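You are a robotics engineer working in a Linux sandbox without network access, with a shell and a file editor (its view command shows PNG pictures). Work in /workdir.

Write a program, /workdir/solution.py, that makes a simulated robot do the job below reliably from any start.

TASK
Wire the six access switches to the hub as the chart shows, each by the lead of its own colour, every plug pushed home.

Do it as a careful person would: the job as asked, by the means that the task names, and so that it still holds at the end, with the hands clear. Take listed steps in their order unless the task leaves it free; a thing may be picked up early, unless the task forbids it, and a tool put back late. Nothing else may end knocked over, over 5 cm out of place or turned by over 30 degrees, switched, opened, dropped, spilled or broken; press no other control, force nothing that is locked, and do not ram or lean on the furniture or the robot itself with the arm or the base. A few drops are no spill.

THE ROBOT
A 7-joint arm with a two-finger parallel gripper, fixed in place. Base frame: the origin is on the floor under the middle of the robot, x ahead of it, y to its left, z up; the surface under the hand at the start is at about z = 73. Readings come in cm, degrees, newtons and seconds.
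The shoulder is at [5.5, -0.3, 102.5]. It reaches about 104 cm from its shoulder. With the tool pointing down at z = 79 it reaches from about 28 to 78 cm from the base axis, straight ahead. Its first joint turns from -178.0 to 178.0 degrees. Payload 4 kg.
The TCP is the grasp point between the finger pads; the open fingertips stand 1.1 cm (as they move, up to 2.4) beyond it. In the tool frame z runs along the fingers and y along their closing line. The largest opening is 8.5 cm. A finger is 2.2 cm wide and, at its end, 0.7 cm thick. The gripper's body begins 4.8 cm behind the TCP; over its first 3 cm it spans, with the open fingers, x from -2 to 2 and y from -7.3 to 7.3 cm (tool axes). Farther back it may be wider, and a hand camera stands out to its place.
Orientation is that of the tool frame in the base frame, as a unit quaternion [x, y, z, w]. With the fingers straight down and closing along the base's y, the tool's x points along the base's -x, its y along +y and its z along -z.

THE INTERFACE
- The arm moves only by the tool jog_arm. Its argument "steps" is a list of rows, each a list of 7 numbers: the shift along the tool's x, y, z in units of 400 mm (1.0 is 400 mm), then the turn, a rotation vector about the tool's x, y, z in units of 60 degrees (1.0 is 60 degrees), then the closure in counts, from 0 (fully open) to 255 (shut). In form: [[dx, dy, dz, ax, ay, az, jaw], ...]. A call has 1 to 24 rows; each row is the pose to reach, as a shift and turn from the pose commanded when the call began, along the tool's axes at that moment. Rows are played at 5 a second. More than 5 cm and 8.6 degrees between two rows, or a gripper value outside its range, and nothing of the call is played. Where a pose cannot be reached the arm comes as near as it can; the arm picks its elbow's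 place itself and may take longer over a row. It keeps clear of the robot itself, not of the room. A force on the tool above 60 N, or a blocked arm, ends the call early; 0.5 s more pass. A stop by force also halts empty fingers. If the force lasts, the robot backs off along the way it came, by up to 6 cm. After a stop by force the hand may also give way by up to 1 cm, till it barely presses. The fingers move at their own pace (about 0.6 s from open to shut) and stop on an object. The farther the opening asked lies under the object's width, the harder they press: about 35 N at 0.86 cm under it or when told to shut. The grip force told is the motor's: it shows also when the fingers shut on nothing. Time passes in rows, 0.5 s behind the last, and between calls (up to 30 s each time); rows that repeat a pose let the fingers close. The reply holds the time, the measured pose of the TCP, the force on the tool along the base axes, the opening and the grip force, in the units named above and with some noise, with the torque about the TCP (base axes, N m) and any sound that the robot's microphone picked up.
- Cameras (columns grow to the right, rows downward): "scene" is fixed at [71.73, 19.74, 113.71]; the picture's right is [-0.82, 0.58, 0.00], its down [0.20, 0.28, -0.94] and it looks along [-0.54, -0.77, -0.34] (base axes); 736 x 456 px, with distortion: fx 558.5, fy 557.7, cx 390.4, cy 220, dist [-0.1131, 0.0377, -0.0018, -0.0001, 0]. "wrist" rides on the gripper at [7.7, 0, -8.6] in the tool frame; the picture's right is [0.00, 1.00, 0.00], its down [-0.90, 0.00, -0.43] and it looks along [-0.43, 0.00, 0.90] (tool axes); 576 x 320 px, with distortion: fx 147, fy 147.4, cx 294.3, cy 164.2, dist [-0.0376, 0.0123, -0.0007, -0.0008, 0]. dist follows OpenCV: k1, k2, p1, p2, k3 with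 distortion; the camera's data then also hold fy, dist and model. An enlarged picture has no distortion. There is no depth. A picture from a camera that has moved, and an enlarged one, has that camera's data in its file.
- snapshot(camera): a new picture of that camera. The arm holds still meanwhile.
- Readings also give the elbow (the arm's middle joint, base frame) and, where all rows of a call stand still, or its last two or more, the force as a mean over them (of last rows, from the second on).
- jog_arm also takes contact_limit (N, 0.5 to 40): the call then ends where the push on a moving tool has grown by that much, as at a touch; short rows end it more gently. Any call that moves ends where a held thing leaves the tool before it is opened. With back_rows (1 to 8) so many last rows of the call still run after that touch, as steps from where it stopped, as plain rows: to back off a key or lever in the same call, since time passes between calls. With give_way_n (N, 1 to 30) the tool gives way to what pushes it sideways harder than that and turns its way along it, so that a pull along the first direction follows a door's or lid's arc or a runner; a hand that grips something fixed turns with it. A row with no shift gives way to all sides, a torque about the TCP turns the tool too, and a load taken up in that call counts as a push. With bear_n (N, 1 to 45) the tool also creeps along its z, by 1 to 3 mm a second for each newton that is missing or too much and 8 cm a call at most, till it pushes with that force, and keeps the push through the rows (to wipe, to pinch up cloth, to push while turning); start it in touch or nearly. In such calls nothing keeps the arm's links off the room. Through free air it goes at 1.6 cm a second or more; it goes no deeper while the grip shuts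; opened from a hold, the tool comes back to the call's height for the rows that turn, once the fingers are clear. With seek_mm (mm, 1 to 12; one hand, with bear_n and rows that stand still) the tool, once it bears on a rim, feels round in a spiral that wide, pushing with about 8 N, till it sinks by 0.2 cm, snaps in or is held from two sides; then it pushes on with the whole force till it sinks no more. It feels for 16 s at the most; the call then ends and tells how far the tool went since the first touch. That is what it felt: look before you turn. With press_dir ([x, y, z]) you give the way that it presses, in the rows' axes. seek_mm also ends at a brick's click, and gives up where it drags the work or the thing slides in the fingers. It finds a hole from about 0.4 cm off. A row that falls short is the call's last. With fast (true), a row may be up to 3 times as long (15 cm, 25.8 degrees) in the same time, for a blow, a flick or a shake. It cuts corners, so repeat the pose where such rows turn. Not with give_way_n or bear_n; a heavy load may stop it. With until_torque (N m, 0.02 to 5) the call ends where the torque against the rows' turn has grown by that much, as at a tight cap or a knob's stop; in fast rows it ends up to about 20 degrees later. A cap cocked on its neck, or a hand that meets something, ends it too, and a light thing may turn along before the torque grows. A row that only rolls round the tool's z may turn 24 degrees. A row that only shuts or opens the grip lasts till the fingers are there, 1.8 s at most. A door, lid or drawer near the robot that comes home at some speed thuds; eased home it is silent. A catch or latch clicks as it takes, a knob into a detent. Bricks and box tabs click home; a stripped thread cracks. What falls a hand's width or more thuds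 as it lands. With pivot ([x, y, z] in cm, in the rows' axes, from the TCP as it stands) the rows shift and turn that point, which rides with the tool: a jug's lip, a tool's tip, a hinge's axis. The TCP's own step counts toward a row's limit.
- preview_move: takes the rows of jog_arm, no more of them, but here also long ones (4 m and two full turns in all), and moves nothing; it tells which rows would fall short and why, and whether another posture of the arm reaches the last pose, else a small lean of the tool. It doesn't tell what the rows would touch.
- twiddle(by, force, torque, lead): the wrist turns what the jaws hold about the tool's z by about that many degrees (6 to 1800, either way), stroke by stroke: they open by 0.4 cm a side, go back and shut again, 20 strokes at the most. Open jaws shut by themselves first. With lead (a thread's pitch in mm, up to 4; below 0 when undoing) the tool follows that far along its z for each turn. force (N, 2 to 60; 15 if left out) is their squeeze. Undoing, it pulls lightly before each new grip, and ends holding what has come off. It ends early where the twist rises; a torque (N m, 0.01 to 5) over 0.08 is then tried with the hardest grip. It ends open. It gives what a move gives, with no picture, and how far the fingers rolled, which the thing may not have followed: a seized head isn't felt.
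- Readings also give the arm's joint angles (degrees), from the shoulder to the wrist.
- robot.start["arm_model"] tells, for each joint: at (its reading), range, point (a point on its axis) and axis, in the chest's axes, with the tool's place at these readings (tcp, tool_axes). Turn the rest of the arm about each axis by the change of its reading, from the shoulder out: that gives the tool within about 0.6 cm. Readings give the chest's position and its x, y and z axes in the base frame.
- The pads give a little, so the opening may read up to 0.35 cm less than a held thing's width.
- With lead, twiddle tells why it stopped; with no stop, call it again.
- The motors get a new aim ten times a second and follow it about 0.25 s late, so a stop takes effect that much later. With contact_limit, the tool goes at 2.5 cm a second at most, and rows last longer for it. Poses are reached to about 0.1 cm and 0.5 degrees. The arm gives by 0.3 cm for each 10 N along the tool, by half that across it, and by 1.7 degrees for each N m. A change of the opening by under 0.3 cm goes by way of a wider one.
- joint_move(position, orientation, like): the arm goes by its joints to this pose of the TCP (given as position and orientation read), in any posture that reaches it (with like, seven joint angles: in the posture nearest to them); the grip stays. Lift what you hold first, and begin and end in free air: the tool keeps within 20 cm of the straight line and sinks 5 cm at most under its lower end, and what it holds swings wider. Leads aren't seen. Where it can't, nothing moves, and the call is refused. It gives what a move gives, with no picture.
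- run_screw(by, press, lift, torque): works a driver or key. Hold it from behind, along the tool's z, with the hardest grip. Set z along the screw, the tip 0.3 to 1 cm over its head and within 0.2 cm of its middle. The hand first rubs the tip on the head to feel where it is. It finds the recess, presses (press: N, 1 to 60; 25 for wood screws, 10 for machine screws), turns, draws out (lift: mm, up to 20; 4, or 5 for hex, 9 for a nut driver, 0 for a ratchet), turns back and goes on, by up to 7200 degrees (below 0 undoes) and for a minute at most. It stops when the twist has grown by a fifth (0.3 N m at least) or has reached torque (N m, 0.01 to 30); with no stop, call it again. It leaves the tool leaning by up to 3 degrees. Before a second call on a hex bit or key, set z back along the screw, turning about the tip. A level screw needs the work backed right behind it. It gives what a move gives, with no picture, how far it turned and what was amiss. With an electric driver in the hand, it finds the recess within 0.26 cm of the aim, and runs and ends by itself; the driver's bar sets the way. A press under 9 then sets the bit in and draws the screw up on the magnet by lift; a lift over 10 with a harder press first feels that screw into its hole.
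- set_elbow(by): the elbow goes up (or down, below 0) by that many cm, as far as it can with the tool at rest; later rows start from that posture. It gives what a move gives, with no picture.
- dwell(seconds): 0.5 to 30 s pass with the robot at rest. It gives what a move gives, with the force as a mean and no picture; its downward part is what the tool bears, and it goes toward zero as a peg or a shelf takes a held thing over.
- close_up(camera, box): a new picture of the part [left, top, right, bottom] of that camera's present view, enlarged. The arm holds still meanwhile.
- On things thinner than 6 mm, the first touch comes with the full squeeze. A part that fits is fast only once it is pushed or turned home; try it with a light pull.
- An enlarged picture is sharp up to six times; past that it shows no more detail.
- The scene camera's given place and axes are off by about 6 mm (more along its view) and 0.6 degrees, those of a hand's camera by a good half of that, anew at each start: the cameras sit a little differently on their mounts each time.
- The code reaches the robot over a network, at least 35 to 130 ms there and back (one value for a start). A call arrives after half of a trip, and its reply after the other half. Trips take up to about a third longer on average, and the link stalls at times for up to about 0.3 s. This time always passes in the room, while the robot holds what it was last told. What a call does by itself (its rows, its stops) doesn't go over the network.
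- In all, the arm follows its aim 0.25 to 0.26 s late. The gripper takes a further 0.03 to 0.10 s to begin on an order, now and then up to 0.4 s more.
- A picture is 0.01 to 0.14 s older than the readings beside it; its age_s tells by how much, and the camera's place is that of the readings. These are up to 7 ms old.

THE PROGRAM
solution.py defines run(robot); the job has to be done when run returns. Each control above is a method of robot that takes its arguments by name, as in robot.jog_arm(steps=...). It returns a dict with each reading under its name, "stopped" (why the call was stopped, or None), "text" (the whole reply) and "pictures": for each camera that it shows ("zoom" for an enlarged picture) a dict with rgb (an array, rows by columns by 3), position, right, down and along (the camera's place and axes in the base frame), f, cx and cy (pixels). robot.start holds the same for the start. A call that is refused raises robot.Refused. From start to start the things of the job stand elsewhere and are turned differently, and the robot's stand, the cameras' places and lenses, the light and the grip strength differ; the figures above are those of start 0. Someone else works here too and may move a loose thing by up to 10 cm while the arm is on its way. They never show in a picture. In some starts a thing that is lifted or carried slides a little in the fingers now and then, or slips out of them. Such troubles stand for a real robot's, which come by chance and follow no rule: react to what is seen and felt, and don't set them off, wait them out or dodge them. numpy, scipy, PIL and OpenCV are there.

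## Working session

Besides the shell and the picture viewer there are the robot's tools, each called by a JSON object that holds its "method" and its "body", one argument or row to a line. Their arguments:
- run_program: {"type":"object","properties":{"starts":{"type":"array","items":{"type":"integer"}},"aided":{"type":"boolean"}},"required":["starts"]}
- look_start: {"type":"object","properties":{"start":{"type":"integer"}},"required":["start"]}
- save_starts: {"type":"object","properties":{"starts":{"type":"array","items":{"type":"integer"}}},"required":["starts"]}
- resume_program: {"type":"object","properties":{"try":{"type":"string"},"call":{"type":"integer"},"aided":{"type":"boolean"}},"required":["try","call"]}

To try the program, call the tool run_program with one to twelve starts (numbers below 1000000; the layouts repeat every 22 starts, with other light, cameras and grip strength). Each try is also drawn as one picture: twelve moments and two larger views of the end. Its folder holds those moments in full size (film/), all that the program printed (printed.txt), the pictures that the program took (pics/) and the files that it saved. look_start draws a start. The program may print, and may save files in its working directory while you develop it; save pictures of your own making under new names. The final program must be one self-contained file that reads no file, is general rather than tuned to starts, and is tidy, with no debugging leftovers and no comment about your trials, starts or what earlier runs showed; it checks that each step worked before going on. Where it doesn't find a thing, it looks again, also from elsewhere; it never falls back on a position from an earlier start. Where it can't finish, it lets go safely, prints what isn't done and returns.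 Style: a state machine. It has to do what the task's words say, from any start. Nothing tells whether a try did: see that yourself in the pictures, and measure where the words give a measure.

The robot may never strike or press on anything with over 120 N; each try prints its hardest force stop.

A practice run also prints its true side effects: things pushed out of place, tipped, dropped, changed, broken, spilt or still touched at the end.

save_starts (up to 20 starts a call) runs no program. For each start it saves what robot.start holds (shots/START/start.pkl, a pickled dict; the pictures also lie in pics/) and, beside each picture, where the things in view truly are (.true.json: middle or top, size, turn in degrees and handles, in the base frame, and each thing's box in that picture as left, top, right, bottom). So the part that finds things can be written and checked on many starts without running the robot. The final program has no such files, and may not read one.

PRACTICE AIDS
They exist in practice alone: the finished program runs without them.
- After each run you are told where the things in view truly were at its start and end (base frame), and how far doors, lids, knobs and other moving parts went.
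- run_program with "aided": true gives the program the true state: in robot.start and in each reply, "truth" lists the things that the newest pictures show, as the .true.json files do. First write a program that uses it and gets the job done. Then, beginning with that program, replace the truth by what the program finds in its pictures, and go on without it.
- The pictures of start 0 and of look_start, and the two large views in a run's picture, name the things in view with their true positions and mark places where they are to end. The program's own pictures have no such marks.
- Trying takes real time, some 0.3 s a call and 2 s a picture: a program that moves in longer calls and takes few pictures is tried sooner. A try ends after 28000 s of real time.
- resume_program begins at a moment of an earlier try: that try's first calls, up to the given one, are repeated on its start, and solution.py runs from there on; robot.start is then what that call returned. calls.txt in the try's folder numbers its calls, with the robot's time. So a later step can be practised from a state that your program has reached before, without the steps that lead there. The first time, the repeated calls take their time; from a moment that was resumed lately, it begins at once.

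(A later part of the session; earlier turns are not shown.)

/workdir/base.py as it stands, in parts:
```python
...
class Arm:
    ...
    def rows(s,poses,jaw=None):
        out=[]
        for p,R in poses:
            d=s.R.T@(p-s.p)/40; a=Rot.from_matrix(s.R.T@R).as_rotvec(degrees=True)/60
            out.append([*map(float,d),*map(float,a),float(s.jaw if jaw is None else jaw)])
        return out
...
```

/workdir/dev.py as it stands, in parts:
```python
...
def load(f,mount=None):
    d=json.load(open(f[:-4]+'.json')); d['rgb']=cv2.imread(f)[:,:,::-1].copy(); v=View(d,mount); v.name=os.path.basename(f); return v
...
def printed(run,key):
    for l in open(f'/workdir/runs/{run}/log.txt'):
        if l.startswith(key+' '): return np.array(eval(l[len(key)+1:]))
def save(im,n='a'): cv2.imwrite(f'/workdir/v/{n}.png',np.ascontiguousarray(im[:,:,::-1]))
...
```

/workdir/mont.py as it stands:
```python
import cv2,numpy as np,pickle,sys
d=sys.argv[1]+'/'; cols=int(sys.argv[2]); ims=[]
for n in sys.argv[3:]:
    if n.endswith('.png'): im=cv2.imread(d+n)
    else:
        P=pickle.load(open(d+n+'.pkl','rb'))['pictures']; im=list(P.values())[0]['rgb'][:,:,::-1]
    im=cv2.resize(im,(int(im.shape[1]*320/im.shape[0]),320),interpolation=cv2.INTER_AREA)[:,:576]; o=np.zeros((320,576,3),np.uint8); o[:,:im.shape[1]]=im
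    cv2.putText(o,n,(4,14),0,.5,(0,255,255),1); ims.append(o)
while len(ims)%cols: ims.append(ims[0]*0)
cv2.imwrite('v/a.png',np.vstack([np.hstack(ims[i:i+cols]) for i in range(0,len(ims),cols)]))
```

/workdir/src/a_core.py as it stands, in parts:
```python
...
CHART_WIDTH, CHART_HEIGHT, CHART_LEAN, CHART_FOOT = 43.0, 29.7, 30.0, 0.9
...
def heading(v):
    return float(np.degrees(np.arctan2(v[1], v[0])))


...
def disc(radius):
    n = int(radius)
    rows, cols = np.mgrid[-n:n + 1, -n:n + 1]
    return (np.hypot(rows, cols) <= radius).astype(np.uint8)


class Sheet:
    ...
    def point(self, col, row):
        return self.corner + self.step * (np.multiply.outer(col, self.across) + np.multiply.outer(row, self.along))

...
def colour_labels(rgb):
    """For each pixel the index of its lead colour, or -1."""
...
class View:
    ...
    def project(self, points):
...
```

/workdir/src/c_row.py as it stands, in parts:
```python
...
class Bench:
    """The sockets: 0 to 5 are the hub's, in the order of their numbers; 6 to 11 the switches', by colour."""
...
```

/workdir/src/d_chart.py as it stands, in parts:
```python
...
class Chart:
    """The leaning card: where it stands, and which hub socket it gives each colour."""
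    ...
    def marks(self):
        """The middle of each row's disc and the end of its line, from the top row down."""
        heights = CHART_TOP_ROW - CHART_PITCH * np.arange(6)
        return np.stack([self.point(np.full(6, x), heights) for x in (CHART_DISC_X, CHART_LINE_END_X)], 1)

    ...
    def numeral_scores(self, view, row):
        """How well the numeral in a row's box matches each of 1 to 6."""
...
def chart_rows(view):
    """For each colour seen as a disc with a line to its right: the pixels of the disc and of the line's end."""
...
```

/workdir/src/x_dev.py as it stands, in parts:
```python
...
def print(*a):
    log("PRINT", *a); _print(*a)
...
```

```bash
cd /workdir && sed -n 1,340p src/g_job.py
```

```text
# ---------------------------------------------------------------- the job

class State(Enum):
    FIND_ROW = auto()
    MEASURE_SOCKETS = auto()
    READ_CHART = auto()
    SURVEY = auto()
    CHOOSE = auto()
    PICK = auto()
    PINCH = auto()
    CARRY = auto()
    INSERT = auto()
    RELEASE = auto()
    PUT_DOWN = auto()
    INSPECT = auto()
    SEAT = auto()
    UNPLUG = auto()
    PARK = auto()
    DONE = auto()


# Where the pin is tried, along and across the hand's lean; the camera tells the first less well.
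DABS = ((0, 0), (0.17, 0), (-0.17, 0), (0, 0.16), (0, -0.16), (0.34, 0), (-0.34, 0), (0.2, 0.16), (-0.2, -0.16),
        (0.2, -0.16), (-0.2, 0.16))


def socket_name(index):
    return f"hub socket {index + 1}" if index < 6 else f"the {COLOURS[index - 6]} switch"


def row_frame(caps, shoulder):
    """The middle of a row of caps, its direction, and the direction away from the robot."""
    points = np.array(list(caps.values()))
    middle = points.mean(0)
    across = np.linalg.svd(points - middle)[2][0]
    away = np.cross(UP, across)
    sign = np.sign(away @ (middle - shoulder))
    return middle, sign * across, sign * away


class Job:
    """Each state is a method of the same name that returns the next state."""

    def __init__(self, robot):
        self.robot, self.arm = robot, Arm(robot)
        self.scene = View(robot.start["pictures"]["scene"])
        self.bench = self.chart = self.leads = self.room = None
        self.colour = self.plug = self.socket = self.grasp = self.held = self.berth = None
        self.plugged, self.doubtful, self.checked, self.unproven = {}, set(), set(), set()
        self.setbacks = Counter()
        self.tried = []

    def run(self, state=State.FIND_ROW):
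        while state is not State.DONE:
            log("STATE", state.name, clock(self.arm))
            try:
                state = getattr(self, state.name.lower())()
            except Exception as error:
                log("EXCEPTION", __import__("traceback").format_exc())
                print(f"The step {state.name} broke off: {error}")
                state = self.recover(state)

    def recover(self, state):
        """Lets go safely after a step has broken off; returns the state to go on with."""
        if state is State.PARK:
            return State.DONE
        if state in (State.CARRY, State.INSERT):
            return State.PUT_DOWN
        if state in (State.PICK, State.PINCH, State.RELEASE, State.PUT_DOWN, State.SEAT, State.UNPLUG):
            self.back_off(RELEASE_WIDTH)
        if not self.again("errors", 5):
            return State.PARK
        return State.SURVEY if self.chart else State.FIND_ROW

    def again(self, what, times):
        """Counts a repetition; True while there have been no more than so many."""
        self.setbacks[what] += 1
        return self.setbacks[what] <= times

    def travel(self, goal, *then, height=None):
        """Goes up, across above the leads and down to a pose, in a posture that also suits the poses after it."""
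        arm = self.arm
        if height is None:
            height = max(TABLE_Z + 15, self.room.top + 5 if self.room else 0)
        behind = [(arm.pose, arm.joints)]
        for pose, joints in plan_route(arm, self.chart, goal, arm.best_posture(goal, *then)[0], height):
            if not (arm.swing(pose, joints) or arm.go(pose, limit=6)) or np.linalg.norm(arm.force) > 8:
                log("TRAVEL FAILED", len(behind), arm.reply["stopped"], arm.pose.place, pose.place, goal.place, arm.joints, joints, arm.force)
                for step in reversed(behind):
                    arm.swing(*step)
                return False
            behind.append((pose, joints))
        return True

    # ------------------------------------------------------------ getting to know the bench

    def find_row(self):
        arm = self.arm
        caps = find_caps(self.scene, TABLE_Z)
        for yaw, tilt, distance in ((0, 10, 38), (0, 0, 44), (25, 18, 40), (-25, 18, 40), (0, 25, 42)):
            if len(caps) < 2:
                caps = self.scan_for_caps()
            if len(caps) < 2:
                break
            middle, _, away = row_frame(caps, arm.shoulder)
            pose = arm.aimed_at(middle, heading(away) + yaw, tilt, distance)
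            self.travel(arm.within_reach(pose), height=TABLE_Z + 28)
            caps = in_line({**caps, **find_caps(arm.snapshot(), TABLE_Z)})
            if len(caps) == len(COLOURS):
                self.bench = self.rough_bench(caps, yaw, tilt)
                if self.bench:
                    return State.MEASURE_SOCKETS
        print("The switches and the hub were not found.")
        return State.PARK

    def scan_for_caps(self):
        arm, caps = self.arm, {}
        for bearing in heading(arm.pose.place - arm.shoulder) + np.array([0, -35, 35, 70]):
            place = np.r_[(arm.shoulder + 38 * level(bearing))[:2], TABLE_Z + 36]
            self.travel(Pose(place, tool_axes(bearing, 10)), height=place[2])
            caps = max(caps, in_line({**caps, **find_caps(arm.snapshot(), TABLE_Z)}), key=len)
        return caps

    def rough_bench(self, caps, yaw, tilt):
        arm = self.arm
        middle, across, away = row_frame(caps, arm.shoulder)
        self.travel(arm.within_reach(arm.aimed_at(middle, heading(away) + yaw, tilt, 33)))
        view = arm.close_up(box_around([middle - 12 * across, middle + 12 * across], 5))
        hub = find_hub(view, middle + (HUB_HEIGHT - CAP_HEIGHT) * UP, across)
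        if hub is None:
            return None
        sockets = {}
        for side in (-1, 1):
            group = {colour: cap for colour, cap in caps.items() if side * (cap - middle) @ across > 0}
            view = arm.close_up(box_around(list(group.values()), 7))
            for colour, cap in group.items():
                guess = cap + CAP_TO_SOCKET * away + (BLOCK_HEIGHT - CAP_HEIGHT) * UP
                found = find_socket(view, guess, colour, 2.5)
                sockets[colour] = guess if found is None else found
        return Bench([*hub, *(sockets[colour] for colour in range(len(COLOURS)))])

    def measure_sockets(self):
        arm, bench = self.arm, self.bench
        groups = bench.groups()
        spread = 15 * self.setbacks["sockets"]
        for group, yaw, tilt in ((0, 0, 0), (0, 70, 15), (1, 80, -10), (1, 0, -12), (2, 10, 0), (2, -75, 15),
                                 (1, -90, 30)):
            pose = arm.aimed_at(bench.sockets[groups[group]].mean(0), heading(bench.away) + yaw + spread, tilt, 23)
            pose = arm.within_reach(pose)
            if arm.strain(pose) < 1 and self.travel(pose, height=TABLE_Z + 12):
                before = arm.pose  # dev
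                arm.jog([arm.pose])
                log("settle", (arm.pose.place - before.place).round(2), before.turn_to(arm.pose).round(2), (pose.place - before.place).round(2), arm.joints.round())
                for sockets in (bench.sockets[group] for group in groups):
                    wide = arm.wide_view()
                    if wide.sees(sockets.mean(0), 20) and unit(wide.place - sockets.mean(0))[2] > 0.55:
                        bench.look(arm.close_up(box_around(sockets, 2)), 1.2)
        if len(bench.sightings) >= 25:
            arm.mount, misses = bench.adjust(arm.mount)
            log("calib", len(misses), misses.mean(), misses.max(), [bench.times_seen(k) for k in range(12)])
            log("sockets", bench.sockets.tolist())
            log("mount", arm.mount.tolist())
            if np.median(misses) < 0.04:
                return State.READ_CHART
        if self.again("sockets", 2):
            return State.FIND_ROW
        print("The sockets could not be measured.")
        return State.PARK

    def read_chart(self):
        arm, bench = self.arm, self.bench
        box = [bench.point(x, y, z) for x in (-36, 26) for y, z in ((28, 0), (46, 24))]
        for yaw, tilt, distance in ((0, 50, 42), (20, 45, 38), (-20, 45, 38), (0, 35, 45)):
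            pose = arm.aimed_at(bench.point(-5, 38, 13), heading(bench.away) + yaw, tilt, distance)
            self.travel(arm.within_reach(pose))
            self.chart = read_chart(arm.close_up(box), bench) \
                or read_chart(View(zoom_on(self.robot, "scene", self.scene, box)), bench)
            if self.chart:
                log("chart", [*map(float, self.chart.foot), heading(self.chart.across)])
                log("wiring", self.chart.wiring)
                return State.SURVEY
        print("The chart could not be read.")
        return State.PARK

    # ------------------------------------------------------------ deciding

    def survey(self):
        arm, bench = self.arm, self.bench
        stations = [Pose.holding(arm.lens_place, bench.point(across, away, 39), heading(bench.away), tilt)
                    for across, away, tilt in ((-17, 4, 14), (0, 22, -4), (15, 4, 14))]
        if np.linalg.norm(stations[2].place - arm.pose.place) < np.linalg.norm(stations[0].place - arm.pose.place):
            stations.reverse()
        views = []
        for station in stations:
            if not self.travel(arm.within_reach(station)):
                return State.SURVEY if self.again("travel", 4) else State.PARK
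            views.append(arm.mosaic([bench.point(x, y) for x in (-46, 46) for y in (-13, 35)]))
        keep_survey(self, views)
        self.doubtful = {index for index in self.plugged if socket_is_bare(views, bench.sockets[index])}
        self.leads = Leads(views, bench, self.chart)
        self.room = Room(bench, self.chart, set(self.plugged), self.leads.points)
        return State.CHOOSE

    def open_sockets(self, colour):
        """The sockets that a lead has yet to go into, its switch's first."""
        return [index for index in (6 + colour, self.chart.wiring[colour]) if index not in self.plugged]

    def loose_plugs(self, colour):
        standing = [self.bench.sockets[index] for index, own in self.plugged.items() if own == colour]
        plugs = [plug for plug in self.leads.plugs[colour]
                 if all(distance_to_segment(plug.middle, socket, socket + 3 * UP) > 1.0 for socket in standing)]
        return [settled(plug, self.bench.table_z, 0.3) for plug in plugs]

    def anchor(self, colour):
        """Where the other end of a lead is held by a socket, or None."""
        return next((self.bench.sockets[index] + (BARREL_LENGTH + RELIEF_LENGTH) * UP
                     for index, own in self.plugged.items() if own == colour), None)

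    def is_astray(self, colour):
        """Whether a lead that is not yet begun lies over the row, where others would pin it down."""
        _, away, height = self.bench.local(self.leads.lines[colour]).T
        return self.anchor(colour) is None and self.setbacks["astray", colour] < 4 \
            and np.sum(away < np.where(height > 1.8, 4.0, 1.5)) > 1

    def blocker(self, socket):
        """The hub socket of another lead whose cable lies on this socket, or None."""
        mouth = self.bench.sockets[socket] + CABLE_RADIUS * UP
        return next((index for index, own in self.plugged.items()
                     if index < 6 and self.room.trees[own].query(mouth)[0] < 0.7), None)

    def rank(self, colour):
        """Low for the lead that should come next: one astray, one begun, else the nearest that lies under no other.

        A lead whose sockets are close together waits, as its slack may fall over other sockets.
        """
        bench = self.bench
        distance = np.mean(np.abs(bench.local(self.room.cables[colour])[:, 1]))
        covers = sum(bool(self.open_sockets(other)) for other in self.leads.covered_by[colour])
        slack = np.linalg.norm(bench.sockets[6 + colour] - bench.sockets[self.chart.wiring[colour]]) < 11
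        return 0.15 * distance + 3 * covers + 2.8 * slack + 1.2 * self.setbacks[colour] \
            + 9 * len(self.open_sockets(colour)) - 20 * self.is_astray(colour)

    def choose(self):
        if len(self.plugged) == len(self.bench.sockets):
            self.doubtful = set(self.plugged)
        if self.doubtful - self.checked:
            return State.INSPECT
        if len(self.plugged) == len(self.bench.sockets) or not self.again("rounds", 70):
            return State.PARK
        least, best = np.inf, None
        for rank, colour in sorted((self.rank(colour), colour) for colour in range(len(COLOURS))
                                   if self.open_sockets(colour) and len(self.leads.lines[colour])):
            log("  rank", COLOURS[colour], round(rank, 1), self.leads.covered_by[colour])
            for cost, *move in self.moves_for(colour, least - rank):
                if rank + cost < least:
                    least, best, self.colour = rank + cost, move, colour
        if best is None:
            return State.SURVEY if self.again("no move", 2) else State.PARK
        state, self.plug, self.socket, self.grasp = best
        self.setbacks["astray", self.colour] += self.is_astray(self.colour)
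        log("chosen", state.name, COLOURS[self.colour], self.bench.local(self.grasp.pose.place).round(1), "to", self.socket, "cost", round(self.grasp.cost, 2), "tilt", round(self.grasp.pose.tilt))
        return state

    def plan_pick(self, room, plug, socket):
        """The best grasp of a plug for this socket; with no socket, for shifting it."""
        if socket is None:
            return plan_shallow_grasp(self.arm, room, plug)
        return plan_grasp(self.arm, room, plug, hold_costs(plan_berths(self.arm, room, socket, plug.colour)))

    def options_for(self, colour):
        """What might be done next with a lead, the likeliest first: rows of penalty, state, plug and socket.

        The end towards its switch goes first, since the other way round the cable curls about the hub's plug.  An end
        that can't be taken for plugging is shifted, and so is a lead that is astray.  The last resort is to pull a
        plug out again.
        """
        sockets, outward = self.open_sockets(colour), self.outward(colour)
        plugs = sorted(self.loose_plugs(colour)[:len(sockets)], key=lambda plug: -plug.middle @ outward)
        if len(plugs) < len(sockets) and plugs and (plugs[0].middle - self.room.cables[colour].mean(0)) @ outward < 0:
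            plugs.insert(0, None)
        first, second = [*plugs, None, None][:2]
        shifts = [(2.5, State.PICK, first, None), (3, State.PINCH, first, None)]
        if self.is_astray(colour):
            return [*shifts, (7, State.PICK, second, None)]
        if self.setbacks["refused", sockets[0]] and self.blocker(sockets[0]) is not None:
            return [(0, State.UNPLUG, None, self.blocker(sockets[0])), (4, State.PICK, first, sockets[0])]
        return [(0, State.PICK, first, sockets[0]), *shifts, (8, State.PICK, second, sockets[-1]),
                *((9, State.UNPLUG, None, index) for index, own in self.plugged.items() if own == colour)]

    def outward(self, colour):
        """The direction in which the end of a lead lies that is to be taken first."""
        bench = self.bench
        return -bench.away if self.is_astray(colour) else np.sign(bench.local(bench.sockets[6 + colour])[0]) * bench.across

    def moves_for(self, colour, budget):
        """The options for a lead that can be carried out for less than `budget`: cost, state, plug, socket, grasp."""
        arm, room, moves = self.arm, self.room, []
        for penalty, state, plug, socket in self.options_for(colour):
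            if penalty >= min([budget, *(move[0] for move in moves)]):
                break
            if state is State.UNPLUG:
                grasp = self.setbacks["unplug", socket] < 2 and best_berth(arm, room, socket, self.plugged[socket])
            elif state is State.PINCH:
                grasp = plan_pinch(arm, room, colour, self.cable_from(colour, plug), self.anchor(colour), self.tried)
            else:
                grasp = plug and self.plan_pick(room, plug, socket)
                penalty += 1.5 * sum(np.linalg.norm(plug.middle - place) < 1 for place in self.tried) if grasp else 0
            log("  move", COLOURS[colour], penalty, state.name, plug and state is State.PICK and (self.bench.local(plug.middle).round(1), round(wrap(heading(plug.way) - heading(self.bench.across))), round(plug.pitch)), grasp and (round(float(grasp.width), 1), round(float(grasp.cost), 2), round(float(overhang(grasp.held)), 1)))
            if grasp:
                moves.append((penalty + grasp.cost, state, plug, socket, grasp))
        return moves

    def cable_from(self, colour, plug):
        """The line of a lead's cable from this plug on; with no plug, from the end that is to be taken next."""
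        points, line, anchor = self.room.cables[colour], self.leads.lines[colour], self.anchor(colour)
        if plug:
            return trace_cable(points[distance_to_segment(points, plug.face, plug.tail) > 1.0], plug.tail)
        if anchor is not None:
            return trace_cable(points, anchor)[::-1]
        return line if (line[0] - line[-1]) @ self.outward(colour) > 0 else line[::-1]

    # ------------------------------------------------------------ taking a plug

    def setback(self, why, weight=1):
        print(f"{COLOURS[self.colour]} lead: {why}")
        self.setbacks[self.colour] += weight

    def steer(self, pose, point, tolerance):
        """Goes to a pose, and trims it till this point of the tool frame is where it should be."""
        arm = self.arm
        arm.go(pose, step=1.5)
        for _ in range(10):
            miss = pose.to_base(point) - arm.pose.to_base(point)
            if np.linalg.norm(miss * [1, 1, 0.4]) < tolerance:
                return True
            arm.go(arm.pose.shifted(0.8 * miss) if arm.pose.is_near(pose, 1, 0.8) else pose)
        return np.linalg.norm(miss) < 3 * tolerance

    def look_closely(self, plug, grasp):
        """Two close views of a plug, from either side of it and above the leads; None if the hand can't get there."""
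```

```bash
cd /workdir && sed -n 340,645p src/g_job.py; cat t22.py; cat dev.py
```

```text
        """Two close views of a plug, from either side of it and above the leads; None if the hand can't get there."""
        arm, room = self.arm, self.room
        for height in (8, 11, 14, 18, 22):
            back = max((height + 13) * np.tan(np.radians(grasp.pose.tilt - 29)) - 4, 4)
            over = grasp.pose.shifted(height * UP - back * level(grasp.pose.yaw))
            poses = [over.shifted(aside * level(over.yaw + 90)) for aside in (-7, -3.5, 0, 3.5, 7)]
            poses = [pose for pose in poses if arm.strain(pose, grasp.pose) < 1
                     and room.hand_clearance([pose], grasp.width) > 0.8]
            if room.brush([*poses, grasp.pose.shifted(height * UP)], grasp.width) < 0.1:
                break
        poses = sorted(poses[:1] + poses[-1:], key=lambda pose: np.linalg.norm(pose.place - arm.pose.place))
        views = []
        for pose in poses or [grasp.pose.shifted(height * UP)]:
            if not (arm.go(pose) if views else self.travel(pose, *poses, grasp.pose)):
                return None
            views.append(arm.close_up(box_around([plug.face, plug.tail], 2.3)))
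        log("look", height, len(poses), arm.joints.round())
        return views

    def take(self, grasp):
        """Brings the open fingers down on a lead and shuts them; False if something is in their way."""
        arm = self.arm
        self.checked.clear()
        if abs(arm.width - grasp.width) > 0.15:
            arm.grip(grasp.width)
        arm.go(grasp.pose.shifted((arm.pose.place[2] - grasp.pose.place[2]) * UP), grasp.pose.shifted(3 * UP), step=2.5)
        if self.steer(grasp.pose.shifted(1.3 * UP), FINGER_CORNER, 0.1):
            arm.go(arm.pose.shifted((grasp.pose.place[2] - arm.pose.place[2] - 0.03) * UP), step=0.3, limit=3)
        log("down", (arm.pose.place - grasp.pose.place).round(2), "w", arm.width, round(grasp.width, 1), arm.force, bool(arm.reply["stopped"]))
        if arm.pose.place[2] > grasp.pose.place[2] + 0.25:
            self.setback("something is in the fingers' way")
            return False
        arm.grip(0)
        return True

    def back_off(self, width):
        """Opens the fingers and draws them back."""
        arm = self.arm
        arm.grip(width)
        arm.go(arm.pose.shifted(5 * UP), step=1)
        return State.SURVEY

    def pick(self):
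        arm, table_z = self.arm, self.bench.table_z
        self.tried.append(self.plug.middle)
        arm.grip(self.grasp.width)
        views = self.look_closely(self.plug, self.grasp)
        plug = views and fit_loose_plug(views, self.plug)
        if plug: log("refit", (plug.middle - self.plug.middle).round(2), "z", round(plug.middle[2] - table_z, 2), "pitch", round(plug.pitch, 1), "yaw", round(wrap(heading(plug.way) - heading(self.plug.way)), 1), "fit", round(plug.score, 2))  # dev
        if not plug or plug.score < 0.55:
            self.setback("the plug is not where it was seen")
            return State.SURVEY
        room = self.room.with_cables(cables_near(views, plug.middle, table_z))
        grasp = self.plan_pick(room, settled(plug, table_z, 0.13), self.socket)
        log("regrasp", grasp and (float(round(grasp.cost, 2)), float(round(grasp.width, 1)), round(grasp.pose.tilt)))
        if grasp is None or grasp.cost > self.grasp.cost + 2:
            self.setback("there is no room for the fingers")
            return State.SURVEY
        if not self.take(grasp):
            return self.back_off(grasp.width)
        if abs(arm.width - 2 * BARREL_RADIUS) > 0.15:
            self.setback("the fingers did not shut on the plug alone")
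            return self.back_off(grasp.width)
        self.held = grasp.held
        arm.go(arm.pose.shifted(4 * UP), step=1)
        if self.socket is None:
            log("shallow", arm.width)
            return State.PUT_DOWN
        self.measure_hold()
        self.setbacks["attempts"] = 0
        return State.CARRY

    def pinch(self):
        arm, grasp = self.arm, self.grasp
        self.tried.append(grasp.pose.to_base(FINGER_CORNER * UP))
        arm.grip(grasp.width)
        if not self.travel(grasp.pose.shifted(8 * UP), grasp.pose) or not self.take(grasp):
            return self.back_off(grasp.width)
        log("pinched", arm.width)
        if arm.width < CABLE_RADIUS:
            self.setback("the fingers missed the cable")
            return self.back_off(grasp.width)
        self.held = grasp.held
        arm.go(arm.pose.shifted(4 * UP), step=1)
        return State.PUT_DOWN

    def holds_plug(self):
        return self.arm.width > 2 * BARREL_RADIUS - 0.3

    def measure_hold(self):
        """Measures how the plug sits in the fingers; False if it isn't seen there."""
        arm = self.arm
        guess = self.held.carried_to(arm.pose)
        plug = fit_held_plug(arm.close_up([guess.at(2.3), guess.at(-4.3)]), guess, arm.pose.axes[:, 1])
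        change, normal = plug.at(PIN_LENGTH) - guess.at(PIN_LENGTH), np.cross(arm.pose.axes[:, 1], guess.way)  # dev
        log("hold", "tip", np.round([change @ guess.way, change @ normal, change @ arm.pose.axes[:, 1]], 2), "tilt", np.degrees([plug.way @ normal, plug.way @ arm.pose.axes[:, 1]]).round(1), "fit", round(plug.score, 2), "w", arm.width)
        if plug.score > 0.65:
            self.held = plug.seen_from(arm.pose)
        return plug.score > 0.65

    # ------------------------------------------------------------ plugging it in

    def carry(self):
        arm, bench = self.arm, self.bench
        berth = plan_plugging(arm, self.room, self.socket, self.held)
        if berth is None or not self.again("attempts", 3):
            self.setback("the plug did not go in" if berth else "there is no way to stand over its socket", 4)
            self.setbacks["refused", self.socket] += 1
            return State.PUT_DOWN
        self.berth = berth.pose
        waiting = stand_off(bench, self.berth).shifted((self.setbacks["attempts"] - 1) * UP)
        arrived = self.travel(waiting, self.berth, self.berth.backed(5), height=bench.table_z + 15)
        log("berth lean", round(wrap(self.berth.yaw - heading(bench.away))), "tilt", round(self.berth.tilt), "cost", round(berth.cost, 2), arm.joints.round())
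        if not self.holds_plug():
            self.setback("the plug slipped out")
            return self.back_off(3.0)
        return State.INSERT if arrived else State.CARRY

    def gap(self):
        """How far the held plug's face is above its socket."""
        return self.held.carried_to(self.arm.pose).face[2] - self.bench.sockets[self.socket, 2]

    def pin_at(self, offset):
        """The hand that has the plug upright with the tip of its pin that far from the socket's middle."""
        pose = plugging_pose(self.bench.sockets[self.socket] + offset, self.held, self.berth.yaw)
        return pose.shifted(-PIN_LENGTH * pose.axes @ self.held.way)

    def find_hole(self):
        """Brings the pin in from the side and dabs it on the socket, then around it, till it sinks in."""
        arm, yaw = self.arm, self.berth.yaw
        arm.go(self.pin_at(2.5 * self.bench.away + 0.7 * UP), self.pin_at(0.7 * UP), step=1)
        for ahead, aside in DABS:
            self.steer(self.pin_at(ahead * level(yaw) + aside * level(yaw + 90) + 0.3 * UP), self.held.at(PIN_LENGTH), 0.05)
            arm.press(6, 8)
            log("dab", ahead, aside, round(self.gap(), 2), ((arm.pose.to_base(self.held.at(PIN_LENGTH)) - self.bench.sockets[self.socket]) @ np.array([level(yaw), level(yaw + 90)]).T).round(2), arm.force)
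            if self.gap() < PIN_LENGTH - 0.35:
                return True
            arm.go(arm.pose.shifted(0.6 * UP))
        return False

    def push_home(self):
        """Pushes the held plug down, harder if it isn't home at once; True if it was heard to snap in."""
        arm = self.arm
        arm.heard = ""
        for force in (14, 21):
            arm.press(force, 8)
            log("push", round(self.gap(), 2), ((self.held.carried_to(arm.pose).face - self.bench.sockets[self.socket]) @ np.array([level(self.berth.yaw), level(self.berth.yaw + 90)]).T).round(2), arm.force, arm.heard)
            if "snap" in arm.heard and self.gap() < 0.04:
                break
        return "snap" in arm.heard

    def insert(self):
        arm = self.arm
        if not self.measure_hold():
            return State.CARRY
        berth = plugging_pose(self.bench.sockets[self.socket], self.held, self.berth.yaw)
        if self.room.hand_clearance([berth], arm.width, self.socket) < 0.15 or arm.strain(berth) >= 1:
            log("berth unfit")
            return State.CARRY
        if self.find_hole() and self.push_home():
            self.plugged[self.socket] = self.colour
            return State.RELEASE
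        film(self, f"failed{self.setbacks['attempts']}")
        arm.go(arm.pose.shifted(2.5 * UP), step=0.5)
        return State.CARRY

    def release(self):
        arm = self.arm
        arm.go(arm.pose.shifted(GIVE_PER_NEWTON * max(arm.force[2], 0) * UP))
        log("unloaded", arm.force)
        arm.grip(RELEASE_WIDTH)
        arm.go(arm.pose.backed(6), step=0.5, limit=5)
        socket = self.bench.sockets[self.socket]  # dev
        log("released", arm.force, arm.reply["stopped"], "gap", standing_gap(arm.close_up([socket - 1.5 * UP, socket + 5.5 * UP]), socket, self.colour))
        film(self, "released")
        self.withdraw()
        return State.SURVEY

    def withdraw(self):
        """Lifts the hand out of the leads; where one of them holds it, it goes back and tries from a little aside."""
        arm, bench, start = self.arm, self.bench, self.arm.pose
        for shift in (0 * UP, -6 * start.axes[:, 2], 3 * UP - 6 * bench.away, 2 * UP + 6 * bench.across,
                      2 * UP - 6 * bench.across):
            aside = start.shifted(shift)
            if not shift.any() or arm.strain(aside) < 1 and self.room.hand_clearance([aside], arm.width) > 0.5:
                above = arm.within_reach(aside.shifted((bench.table_z + 26 - aside.place[2]) * UP))
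                if arm.go(aside, above, step=2, limit=6):
                    return
                log("SNAGGED", shift, bench.local(arm.pose.place), arm.force, arm.reply["stopped"])
                film(self, f"snagged{shift.sum():.0f}")
                arm.go(start, step=2)

    def put_down(self):
        arm, bench, anchor = self.arm, self.bench, self.anchor(self.colour)
        ends = self.leads.lines[self.colour][[0, -1]] if anchor is None else [anchor]
        other_end = max(ends, key=lambda end: np.linalg.norm(end - self.tried[-1]))
        pose = plan_laying(arm, self.room, self.held, other_end, anchor is not None)
        lift = np.clip(overhang(self.held) + 9, 11, 24 if anchor is None else 16)
        log("lay", pose and (bench.local(pose.place).round(1), round(wrap(pose.yaw - heading(bench.across)))), "over", round(overhang(self.held), 1))
        if pose and self.travel(pose.shifted(3 * UP), pose, height=bench.table_z + lift):
            arm.go(pose.shifted(0.1 * UP), step=0.4, limit=4)
        state = self.back_off(3.0)
        film(self, "laid")
        return state

    # ------------------------------------------------------------ finishing

    def measure_gaps(self, group):
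        """How far the plugs in these sockets stand out; one that no view shows well is left out."""
        arm, bench, gaps = self.arm, self.bench, {}
        target = bench.sockets[group].mean(0) + 2 * UP
        stations = []
        for lean, tilt in product(range(-120, 121, 15), (-35, -25, -10)):
            pose = arm.aimed_at(target, heading(bench.away) + lean, tilt, 24)
            if arm.strain(pose) < 0.9 and self.room.hand_clearance([pose], arm.width) > 2:
                stations.append((abs(lean) / 40 + (tilt + 35) / 15 + 5 * self.room.brush([pose], arm.width), pose))
        for _ in range(4):
            if len(gaps) == len(group) or not stations:
                break
            pose = min(stations, key=lambda station: station[0])[1]
            stations = [station for station in stations if abs(wrap(station[1].yaw - pose.yaw)) > 20]
            if not self.travel(pose):
                continue
            for index in set(group) - set(gaps):
                socket = bench.sockets[index]
                gap = standing_gap(arm.close_up([socket - 1.5 * UP, socket + 5.5 * UP]), socket, self.plugged[index])
                if gap is not None:
                    gaps[index] = gap
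            log("inspect", round(wrap(pose.yaw - heading(bench.away))), round(pose.tilt), {int(k): round(float(g), 2) for k, g in gaps.items()})
        return gaps

    def inspect(self):
        for group in self.bench.groups():
            group = [index for index in group if index in self.doubtful - self.checked]
            gaps = self.measure_gaps(group) if group else {}
            for index in group:
                self.unproven.discard(index)
                if gaps.get(index, np.inf) > SEATED_GAP:
                    self.socket, self.colour = index, self.plugged[index]
                    self.grasp = best_berth(self.arm, self.room, index, self.colour)
                    if self.grasp and self.again(("seat", index), 2 if index in gaps else 1):
                        self.grasp.pose = self.grasp.pose.shifted(gaps.get(index, 0) * UP)
                        return State.SEAT
                    self.unproven.add(index)
                self.checked.add(index)
        return State.CHOOSE

    def take_standing(self):
        """Shuts the fingers on the plug that stands in the socket; False if they don't get there or find none."""
        arm, self.held, self.berth = self.arm, self.grasp.held, self.grasp.pose
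        self.checked.clear()
        arm.grip(RELEASE_WIDTH)
        if not self.travel(self.berth.backed(6), self.berth):
            return False
        self.steer(self.berth.backed(2), FINGER_CORNER, 0.1)
        if not arm.go(self.berth, step=0.4, limit=6):
            log("seat stopped", (arm.pose.place - self.berth.place).round(2), arm.force)
            return False
        arm.grip(0)
        log("seat", self.socket, arm.width)
        if not self.holds_plug():
            self.setback("a plug has come out")
            del self.plugged[self.socket]
        return self.holds_plug()

    def seat(self):
        """Pushes on a plug that stands out of its socket or is not seen there."""
        if self.take_standing():
            self.push_home()
        return State.RELEASE

    def unplug(self):
        """Pulls a plug out again, to free its own lead or the socket of another, which then comes first."""
        arm, colour = self.arm, self.plugged[self.socket]
        self.setbacks["unplug", self.socket] += 1
        self.setbacks[colour] = self.setbacks[self.colour] + 4 * (colour != self.colour)
        self.colour = colour
        if not self.take_standing():
            return State.RELEASE
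        arm.go(arm.pose.shifted(3 * UP), step=0.3)
        log("unplugged", arm.width, arm.force)
        if not self.holds_plug():
            self.setback("the fingers slipped off the plug")
            return State.RELEASE
        self.measure_hold()
        del self.plugged[self.socket]
        self.tried.append(self.bench.sockets[self.socket])
        return State.PUT_DOWN

    def park(self):
        arm = self.arm
        bearing = heading((self.bench.origin if self.bench else arm.pose.place) - arm.shoulder)
        self.travel(Pose(np.r_[(arm.shoulder + 40 * level(bearing))[:2], TABLE_Z + 34], tool_axes(bearing, 0)))
        log("home", sorted(self.plugged))
        missing = [socket_name(index) for index in range(2 * len(COLOURS)) if index not in self.plugged]
        print(f"Not done: no plug in {', '.join(missing)}." if missing else "All six leads are plugged in.")
        for index in self.unproven & set(self.plugged):
            print(f"The plug in {socket_name(index)} is not seen to be home.")
        return State.DONE


def run(robot):
    Job(robot).run()
from dev import *
r='017_start37'; mount=printed(r,'mount'); b=Bench(printed(r,'sockets'))
ims=[]
pal=np.array([[255,0,0],[255,128,0],[255,255,0],[0,200,0],[0,0,255],[160,0,255],[0,0,0]],np.uint8)
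for n in (70,75,84,71):
    v=load(f'runs/{r}/pics/{n:03d}_zoom.png',mount if n!=71 else None); rows=chart_rows(v); print(n,round(v.focal[0]),{COLOURS[c]:np.round(p,0).tolist() for c,p in rows.items()})
    ims.append(cv2.resize(pal[v.labels],(576,320),interpolation=cv2.INTER_NEAREST))
save(np.vstack([np.hstack(ims[:2]),np.hstack(ims[2:])]))
import json,glob,re,pickle,time,os,sys
for f in sorted(glob.glob('/workdir/src/[a-w]_*.py')): exec(compile(open(f).read(),f,'exec'))
def log(*a): print(*a)
np.set_printoptions(precision=3,suppress=True,linewidth=200)
def load(f,mount=None):
    d=json.load(open(f[:-4]+'.json')); d['rgb']=cv2.imread(f)[:,:,::-1].copy(); v=View(d,mount); v.name=os.path.basename(f); return v
def pics(run,mount=None): return [load(f,mount) for f in sorted(glob.glob(f'/workdir/runs/{run}/pics/*.png'),key=lambda f:int(os.path.basename(f).split('_')[0]))]
def printed(run,key):
    for l in open(f'/workdir/runs/{run}/log.txt'):
        if l.startswith(key+' '): return np.array(eval(l[len(key)+1:]))
def save(im,n='a'): cv2.imwrite(f'/workdir/v/{n}.png',np.ascontiguousarray(im[:,:,::-1]))
def state(run,n):
    mount=printed(run,'mount'); b=Bench(printed(run,'sockets')); c=printed(run,'chart'); ch=Chart(c[:3],c[3]); ch.wiring={0:1,2:3,3:0,4:2,1:5,5:4}
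    d=pickle.load(open(f'/workdir/runs/{run}/survey{n:02d}.pkl','rb'))
    vs=[View({**p,'rgb':cv2.imdecode(p['jpg'],1)[:,:,::-1].copy()},mount) for p in d['views']]
    s=int(run.split('start')[1]); st=pickle.load(open(f'/workdir/shots/{s%22}/start.pkl','rb'))
    class R: start=st
    return Arm(R),b,ch,vs,d['home']
```

```bash
cd /workdir && python3 mont.py runs/017_start37 2 pics/070_zoom.png pics/071_zoom.png pics/075_zoom.png pics/084_zoom.png; ls runs/ | tr '\n' ' '; cat t21.py
```

```text
012_start7 013_start7 014_start0 014_start6 014_start7 015_start0 015_start6 015_start7 016_start1 016_start10 016_start11 016_start13 016_start15 016_start21 016_start5 016_start7 017_start27 017_start33 017_start37 from dev import *
S=sorted(int(os.path.basename(d)) for d in glob.glob('shots/*'))
rows=[]
for s in S:
    st=pickle.load(open(f'shots/{s}/start.pkl','rb')); v=View(st['pictures']['wrist']); sc=View(st['pictures']['scene'])
    caps=find_caps(sc,TABLE_Z); cw=find_caps(v,TABLE_Z)
    hsv=cv2.cvtColor(v.rgb.astype(np.float32)/255,cv2.COLOR_RGB2HSV)
    m=(hsv[...,0]>170)&(hsv[...,0]<250)&(hsv[...,1]>0.04)&(hsv[...,2]>0.3); m=cv2.erode(m.astype(np.uint8),disc(4))>0
    t=np.median(hsv[m],0); s99=np.percentile(hsv[m][:,1],90)
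    g=v.rgb.astype(np.float32).mean(2); noise=1.48*np.median(np.abs((g-cv2.GaussianBlur(g,(0,0),1.5))[m]))
    # blur: top gradient over local range
    gs=g; gx=np.hypot(cv2.Sobel(gs,cv2.CV_32F,1,0)/8,cv2.Sobel(gs,cv2.CV_32F,0,1)/8); rng=cv2.dilate(gs,disc(4))-cv2.erode(gs,disc(4))
    e=(gx==cv2.dilate(gx,disc(1)))&(rng>70); e[:170]=0; sharp=np.percentile((gx/np.maximum(rng,1))[e],75)
    rows.append((s,*t,s99,noise,sharp,len(caps),len(cw)))
R=np.array(rows); np.save('camstats.npy',R)
names='hue sat val sat90 noise sharp scenecaps wristcaps'.split()
for k,n in enumerate(names):
    o=R[:,k+1].argsort(); print(n,np.percentile(R[:,k+1],[0,5,25,50,75,95,100]).round(2),'low',R[o[:6],0].astype(int),'high',R[o[::-1][:6],0].astype(int))
for s in (0,1,2,5,6,7,10,11,13,15,21,37): print(R[R[:,0]==s][0].round(2))
```

View /workdir/v/a.png

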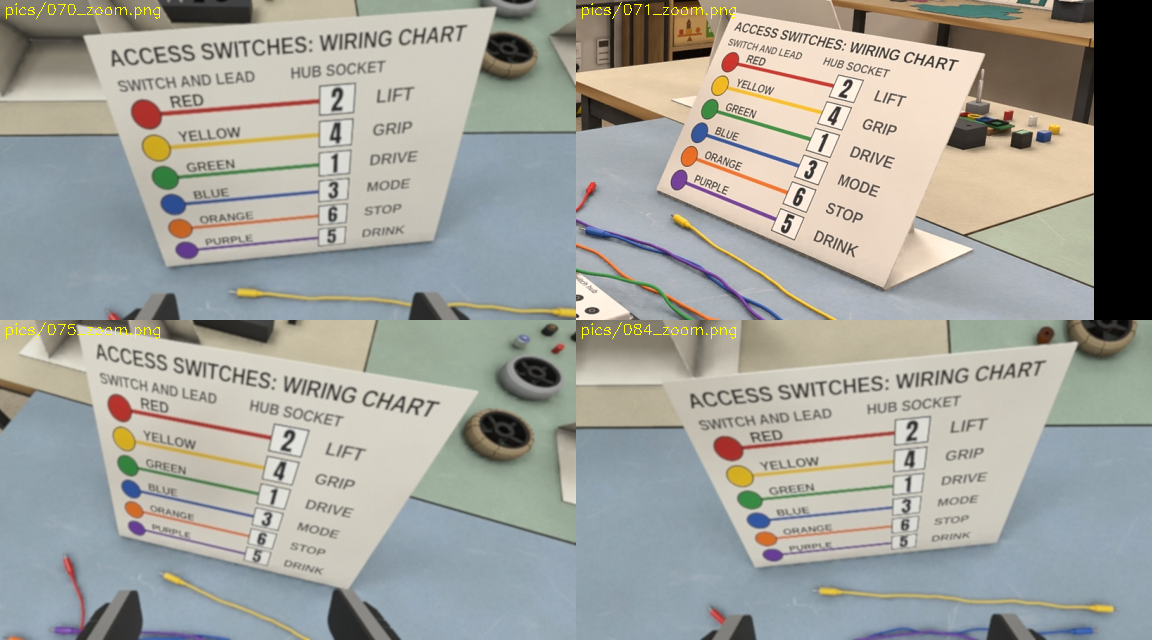

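```bash
cd /workdir && cat > t23.py <<'E'
from dev import *
r='017_start37'; mount=printed(r,'mount'); b=Bench(printed(r,'sockets'))
v=load(f'runs/{r}/pics/070_zoom.png',mount)
print(v.focal, v.rgb.shape)
print(v.rgb[288:306,330]); print(v.rgb[160:178,280]); print(v.rgb[145:153,560]); print(v.rgb[126:140,20])
c=v.rgb[150:310,140:400]
save(cv2.resize(c,None,fx=4,fy=4,interpolation=cv2.INTER_NEAREST))
v=load(f'runs/{r}/pics/071_zoom.png'); rows=chart_rows(v)
colours = sorted(rows, key=lambda colour: rows[colour][0][1]); print(colours)
pixels = np.array([rows[colour] for colour in colours])
def chart_at(x): return Chart([x[0], x[1], b.table_z + CHART_FOOT], x[2], x[3])
start = [*b.point(0, 32)[:2], heading(b.across), CHART_LEAN]
fit = least_squares(lambda x: np.r_[(v.project(chart_at(x).marks()) - pixels).ravel(), x[3] - CHART_LEAN],start, loss="soft_l1")
print(fit.x, fit.fun.round(1), np.median(np.abs(fit.fun)))
ch=chart_at(fit.x); print(np.array([ch.numeral_scores(v,k) for k in range(6)]).round(2))
E
python3 t23.py
```

```text
[315.4 315.4] (320, 576, 3)
[[141 158 168]
 [142 159 170]
 [143 159 170]
 [143 158 169]
 [142 157 167]
 [139 154 161]
 [137 149 151]
 [149 154 138]
 [176 170 126]
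 [196 182 116]
 [185 170 107]
 [152 145 107]
 [126 130 119]
 [122 132 137]
 [129 143 152]
 [136 152 162]
 [140 156 167]
 [143 159 171]]
[[205 201 190]
 [206 202 190]
 [207 202 190]
 [206 203 190]
 [204 204 189]
 [190 199 178]
 [145 171 138]
 [ 94 138  93]
 [ 77 126  77]
 [107 145 104]
 [158 178 150]
 [194 200 181]
 [204 202 189]
 [204 200 188]
 [204 200 188]
 [204 200 188]
 [204 200 188]
 [205 201 189]]
[[143 160 173]
 [142 159 172]
 [143 159 172]
 [143 161 173]
 [144 160 173]
 [142 158 170]
 [141 157 169]
 [142 159 170]]
[[185 178 153]
 [185 177 152]
 [186 178 153]
 [185 177 152]
 [186 179 153]
 [188 180 155]
 [189 182 157]
 [176 170 148]
 [134 130 113]
 [ 92  92  84]
 [107 114 115]
 [133 144 152]
 [140 154 164]
 [136 152 163]]
[0, 2, 3, 4, 1, 5]
[  36.448  -56.468 -130.878   29.97 ] [ 1.6 -7.7  4.4 -4.1  0.3 -5.7  2.6 -1.6 -0.4 -4.3  1.8  0.4 -1.5 -2.7  1.   2.3 -2.5 -1.4 -1.8  4.7 -3.2 -0.1 -2.6  7.1 -0. ] 2.331898802354374
[[0.51 0.92 0.67 0.45 0.53 0.51]
 [0.65 0.43 0.57 0.88 0.54 0.57]
 [0.94 0.49 0.63 0.68 0.44 0.45]
 [0.6  0.65 0.91 0.56 0.71 0.65]
 [0.56 0.52 0.63 0.59 0.68 0.94]
 [0.44 0.46 0.51 0.47 0.75 0.54]]
```

View /workdir/v/a.png

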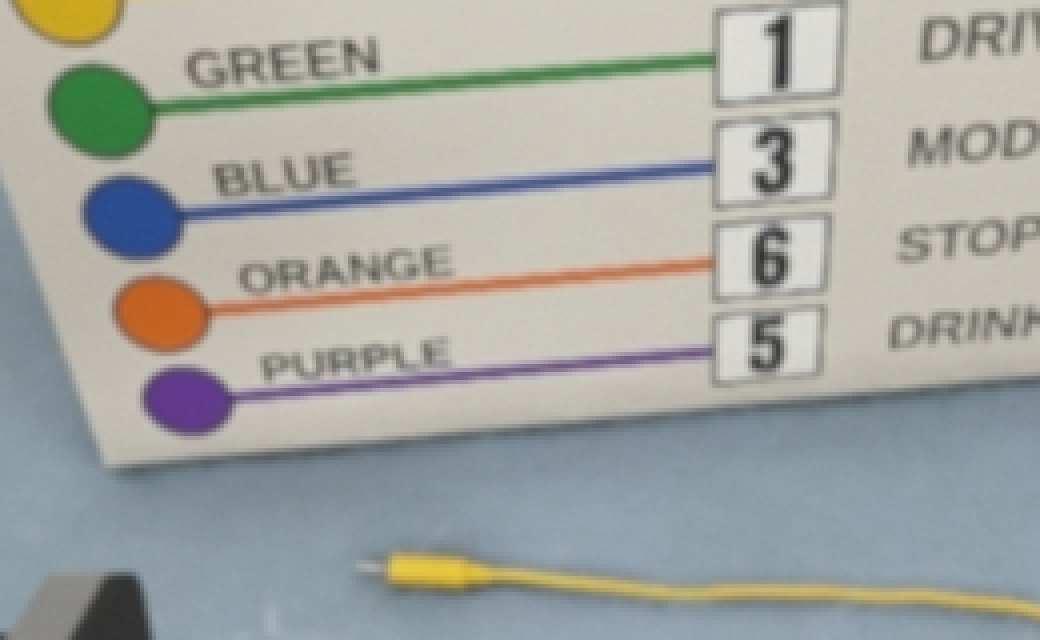

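```bash
cd /workdir && cat > t24.py <<'E'
from dev import *
from scipy.special import ndtri
def blur_of(rgb,q=80):
    g=rgb.astype(np.float32).mean(2)
    slope=np.hypot(*np.gradient(g)); span=cv2.morphologyEx(g,cv2.MORPH_GRADIENT,disc(3))
    edges=(slope==cv2.dilate(slope,disc(1)))&(span>50)
    s=np.percentile(slope[edges]/span[edges],q)
    return s
for r in sorted(os.listdir('runs')):
    if not r.startswith(('016','017','015')): continue
    s=int(r.split('start')[1])
    fs=sorted(glob.glob(f'runs/{r}/pics/*.png'),key=lambda f:int(os.path.basename(f).split('_')[0]))
    out={'wide':[], 'zoom':[], 'scene':[]}; foc=[]
    for f in fs[:70]:
        im=cv2.imread(f)
        k='scene' if im.shape[1]!=576 else 'zoom' if 'zoom' in f else 'wide'
        out[k].append(blur_of(im))
        if k=='zoom': foc.append(round(json.load(open(f[:-4]+'.json'))['f']/147,1))
    try: st=pickle.load(open(f'shots/{s}/start.pkl','rb')); s0=round(blur_of(st['pictures']['wrist']['rgb']),3)
    except: s0=None
    print(r,'start',s0,{k:np.percentile(v,[10,50,90]).round(3) for k,v in out.items() if v})
print(foc)
E
python3 t24.py
```

```text
015_start0 start 0.492 {'wide': array([0.469, 0.48 , 0.49 ]), 'zoom': array([0.422, 0.495, 0.511]), 'scene': array([0.57 , 0.592, 0.594])}
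015_start6 start 0.435 {'wide': array([0.421, 0.427, 0.433]), 'zoom': array([0.378, 0.449, 0.469]), 'scene': array([0.561, 0.594, 0.604])}
015_start7 start 0.562 {'wide': array([0.563, 0.563, 0.564]), 'zoom': array([0.471, 0.552, 0.598]), 'scene': array([0.526, 0.567, 0.568])}
016_start1 start 0.569 {'wide': array([0.548, 0.557, 0.567]), 'zoom': array([0.468, 0.537, 0.594]), 'scene': array([0.516, 0.55 , 0.551])}
016_start10 start 0.562 {'wide': array([0.554, 0.558, 0.561]), 'zoom': array([0.495, 0.545, 0.601]), 'scene': array([0.55 , 0.587, 0.589])}
016_start11 start 0.407 {'wide': array([0.394, 0.4  , 0.406]), 'zoom': array([0.345, 0.425, 0.441]), 'scene': array([0.556, 0.575, 0.594])}
016_start13 start 0.503 {'wide': array([0.48 , 0.49 , 0.501]), 'zoom': array([0.469, 0.505, 0.533]), 'scene': array([0.538, 0.57 , 0.577])}
016_start15 start 0.555 {'wide': array([0.551, 0.553, 0.555]), 'zoom': array([0.482, 0.544, 0.583]), 'scene': array([0.503, 0.529, 0.532])}
016_start21 start 0.579 {'wide': array([0.57 , 0.574, 0.578]), 'zoom': array([0.462, 0.55 , 0.595]), 'scene': array([0.529, 0.538, 0.547])}
016_start5 start 0.508 {'wide': array([0.505, 0.506, 0.507]), 'zoom': array([0.454, 0.529, 0.557]), 'scene': array([0.496, 0.521, 0.524])}
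016_start7 start 0.562 {'wide': array([0.561, 0.561, 0.562]), 'zoom': array([0.469, 0.553, 0.598]), 'scene': array([0.526, 0.566, 0.567])}
017_start27 start None {'wide': array([0.501, 0.502, 0.502]), 'zoom': array([0.452, 0.531, 0.553]), 'scene': array([0.555, 0.575, 0.591])}
017_start33 start None {'wide': array([0.569, 0.574, 0.578]), 'zoom': array([0.477, 0.545, 0.595]), 'scene': array([0.532, 0.567, 0.569])}
017_start37 start 0.402 {'wide': array([0.362, 0.38 , 0.397]), 'zoom': array([0.376, 0.383, 0.434]), 'scene': array([0.515, 0.544, 0.544])}
[3.7, 4.4, 4.4, 4.5, 4.2, 2.6, 3.3, 2.3, 5.9, 4.1, 4.2, 4.1, 3.6, 4.6, 3.3, 2.5, 3.3, 2.3, 2.1, 1.8, 1.7, 2.2]
```

```bash
cd /workdir && cat > t25.py <<'E'
from dev import *
def crispness(rgb):
    g=rgb.astype(np.float32).mean(2)
    slope=np.hypot(*np.gradient(g)); span=cv2.morphologyEx(g,cv2.MORPH_GRADIENT,disc(3))
    edges=(slope==cv2.dilate(slope,disc(1)))&(span>50)
    return np.percentile(slope[edges]/span[edges],80)
def sharpened(rgb,a,s=1.0): return cv2.addWeighted(rgb,1+a,cv2.GaussianBlur(rgb,(0,0),s),-a,0)
S=sorted(int(os.path.basename(d)) for d in glob.glob('shots/*'))
R=[]
for s in S:
    st=pickle.load(open(f'shots/{s}/start.pkl','rb')); rgb=st['pictures']['wrist']['rgb']
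    R.append((s,*[crispness(sharpened(rgb,a)) for a in (0,0.5,1,1.5,2,3)]))
R=np.array(R); R=R[R[:,1].argsort()]
print(R[:8]); print(R[8::10])
r='017_start37'
rgb=load(f'runs/{r}/pics/070_zoom.png').rgb
pal=np.array([[255,0,0],[255,128,0],[255,255,0],[0,200,0],[0,0,255],[160,0,255],[0,0,0]],np.uint8)
ims=[]
for a in (0,1,2):
    x=sharpened(rgb,a); ims.append(np.hstack([x[90:,100:],pal[colour_labels(cv2.GaussianBlur(x,(0,0),0.6))][90:,100:],pal[colour_labels(x)][90:,100:]]))
save(np.vstack(ims))
E
python3 t25.py
```

```text
[[153.      0.36    0.384   0.405   0.42    0.43    0.444]
 [149.      0.366   0.389   0.408   0.418   0.425   0.439]
 [136.      0.367   0.397   0.415   0.425   0.434   0.445]
 [159.      0.368   0.391   0.408   0.42    0.428   0.44 ]
 [104.      0.39    0.412   0.426   0.436   0.445   0.464]
 [127.      0.395   0.421   0.436   0.446   0.453   0.466]
 [ 37.      0.402   0.425   0.438   0.444   0.45    0.458]
 [168.      0.404   0.431   0.444   0.457   0.464   0.474]]
[[ 11.      0.407   0.431   0.446   0.455   0.463   0.476]
 [174.      0.434   0.459   0.474   0.484   0.491   0.505]
 [116.      0.447   0.474   0.488   0.497   0.506   0.524]
 [145.      0.47    0.496   0.507   0.517   0.526   0.537]
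 [121.      0.492   0.514   0.528   0.54    0.55    0.565]
 [140.      0.506   0.528   0.537   0.543   0.549   0.565]
 [141.      0.521   0.539   0.549   0.559   0.569   0.583]
 [162.      0.539   0.563   0.578   0.584   0.591   0.604]
 [  2.      0.559   0.574   0.585   0.595   0.605   0.623]
 [105.      0.571   0.577   0.582   0.588   0.59    0.585]]
```

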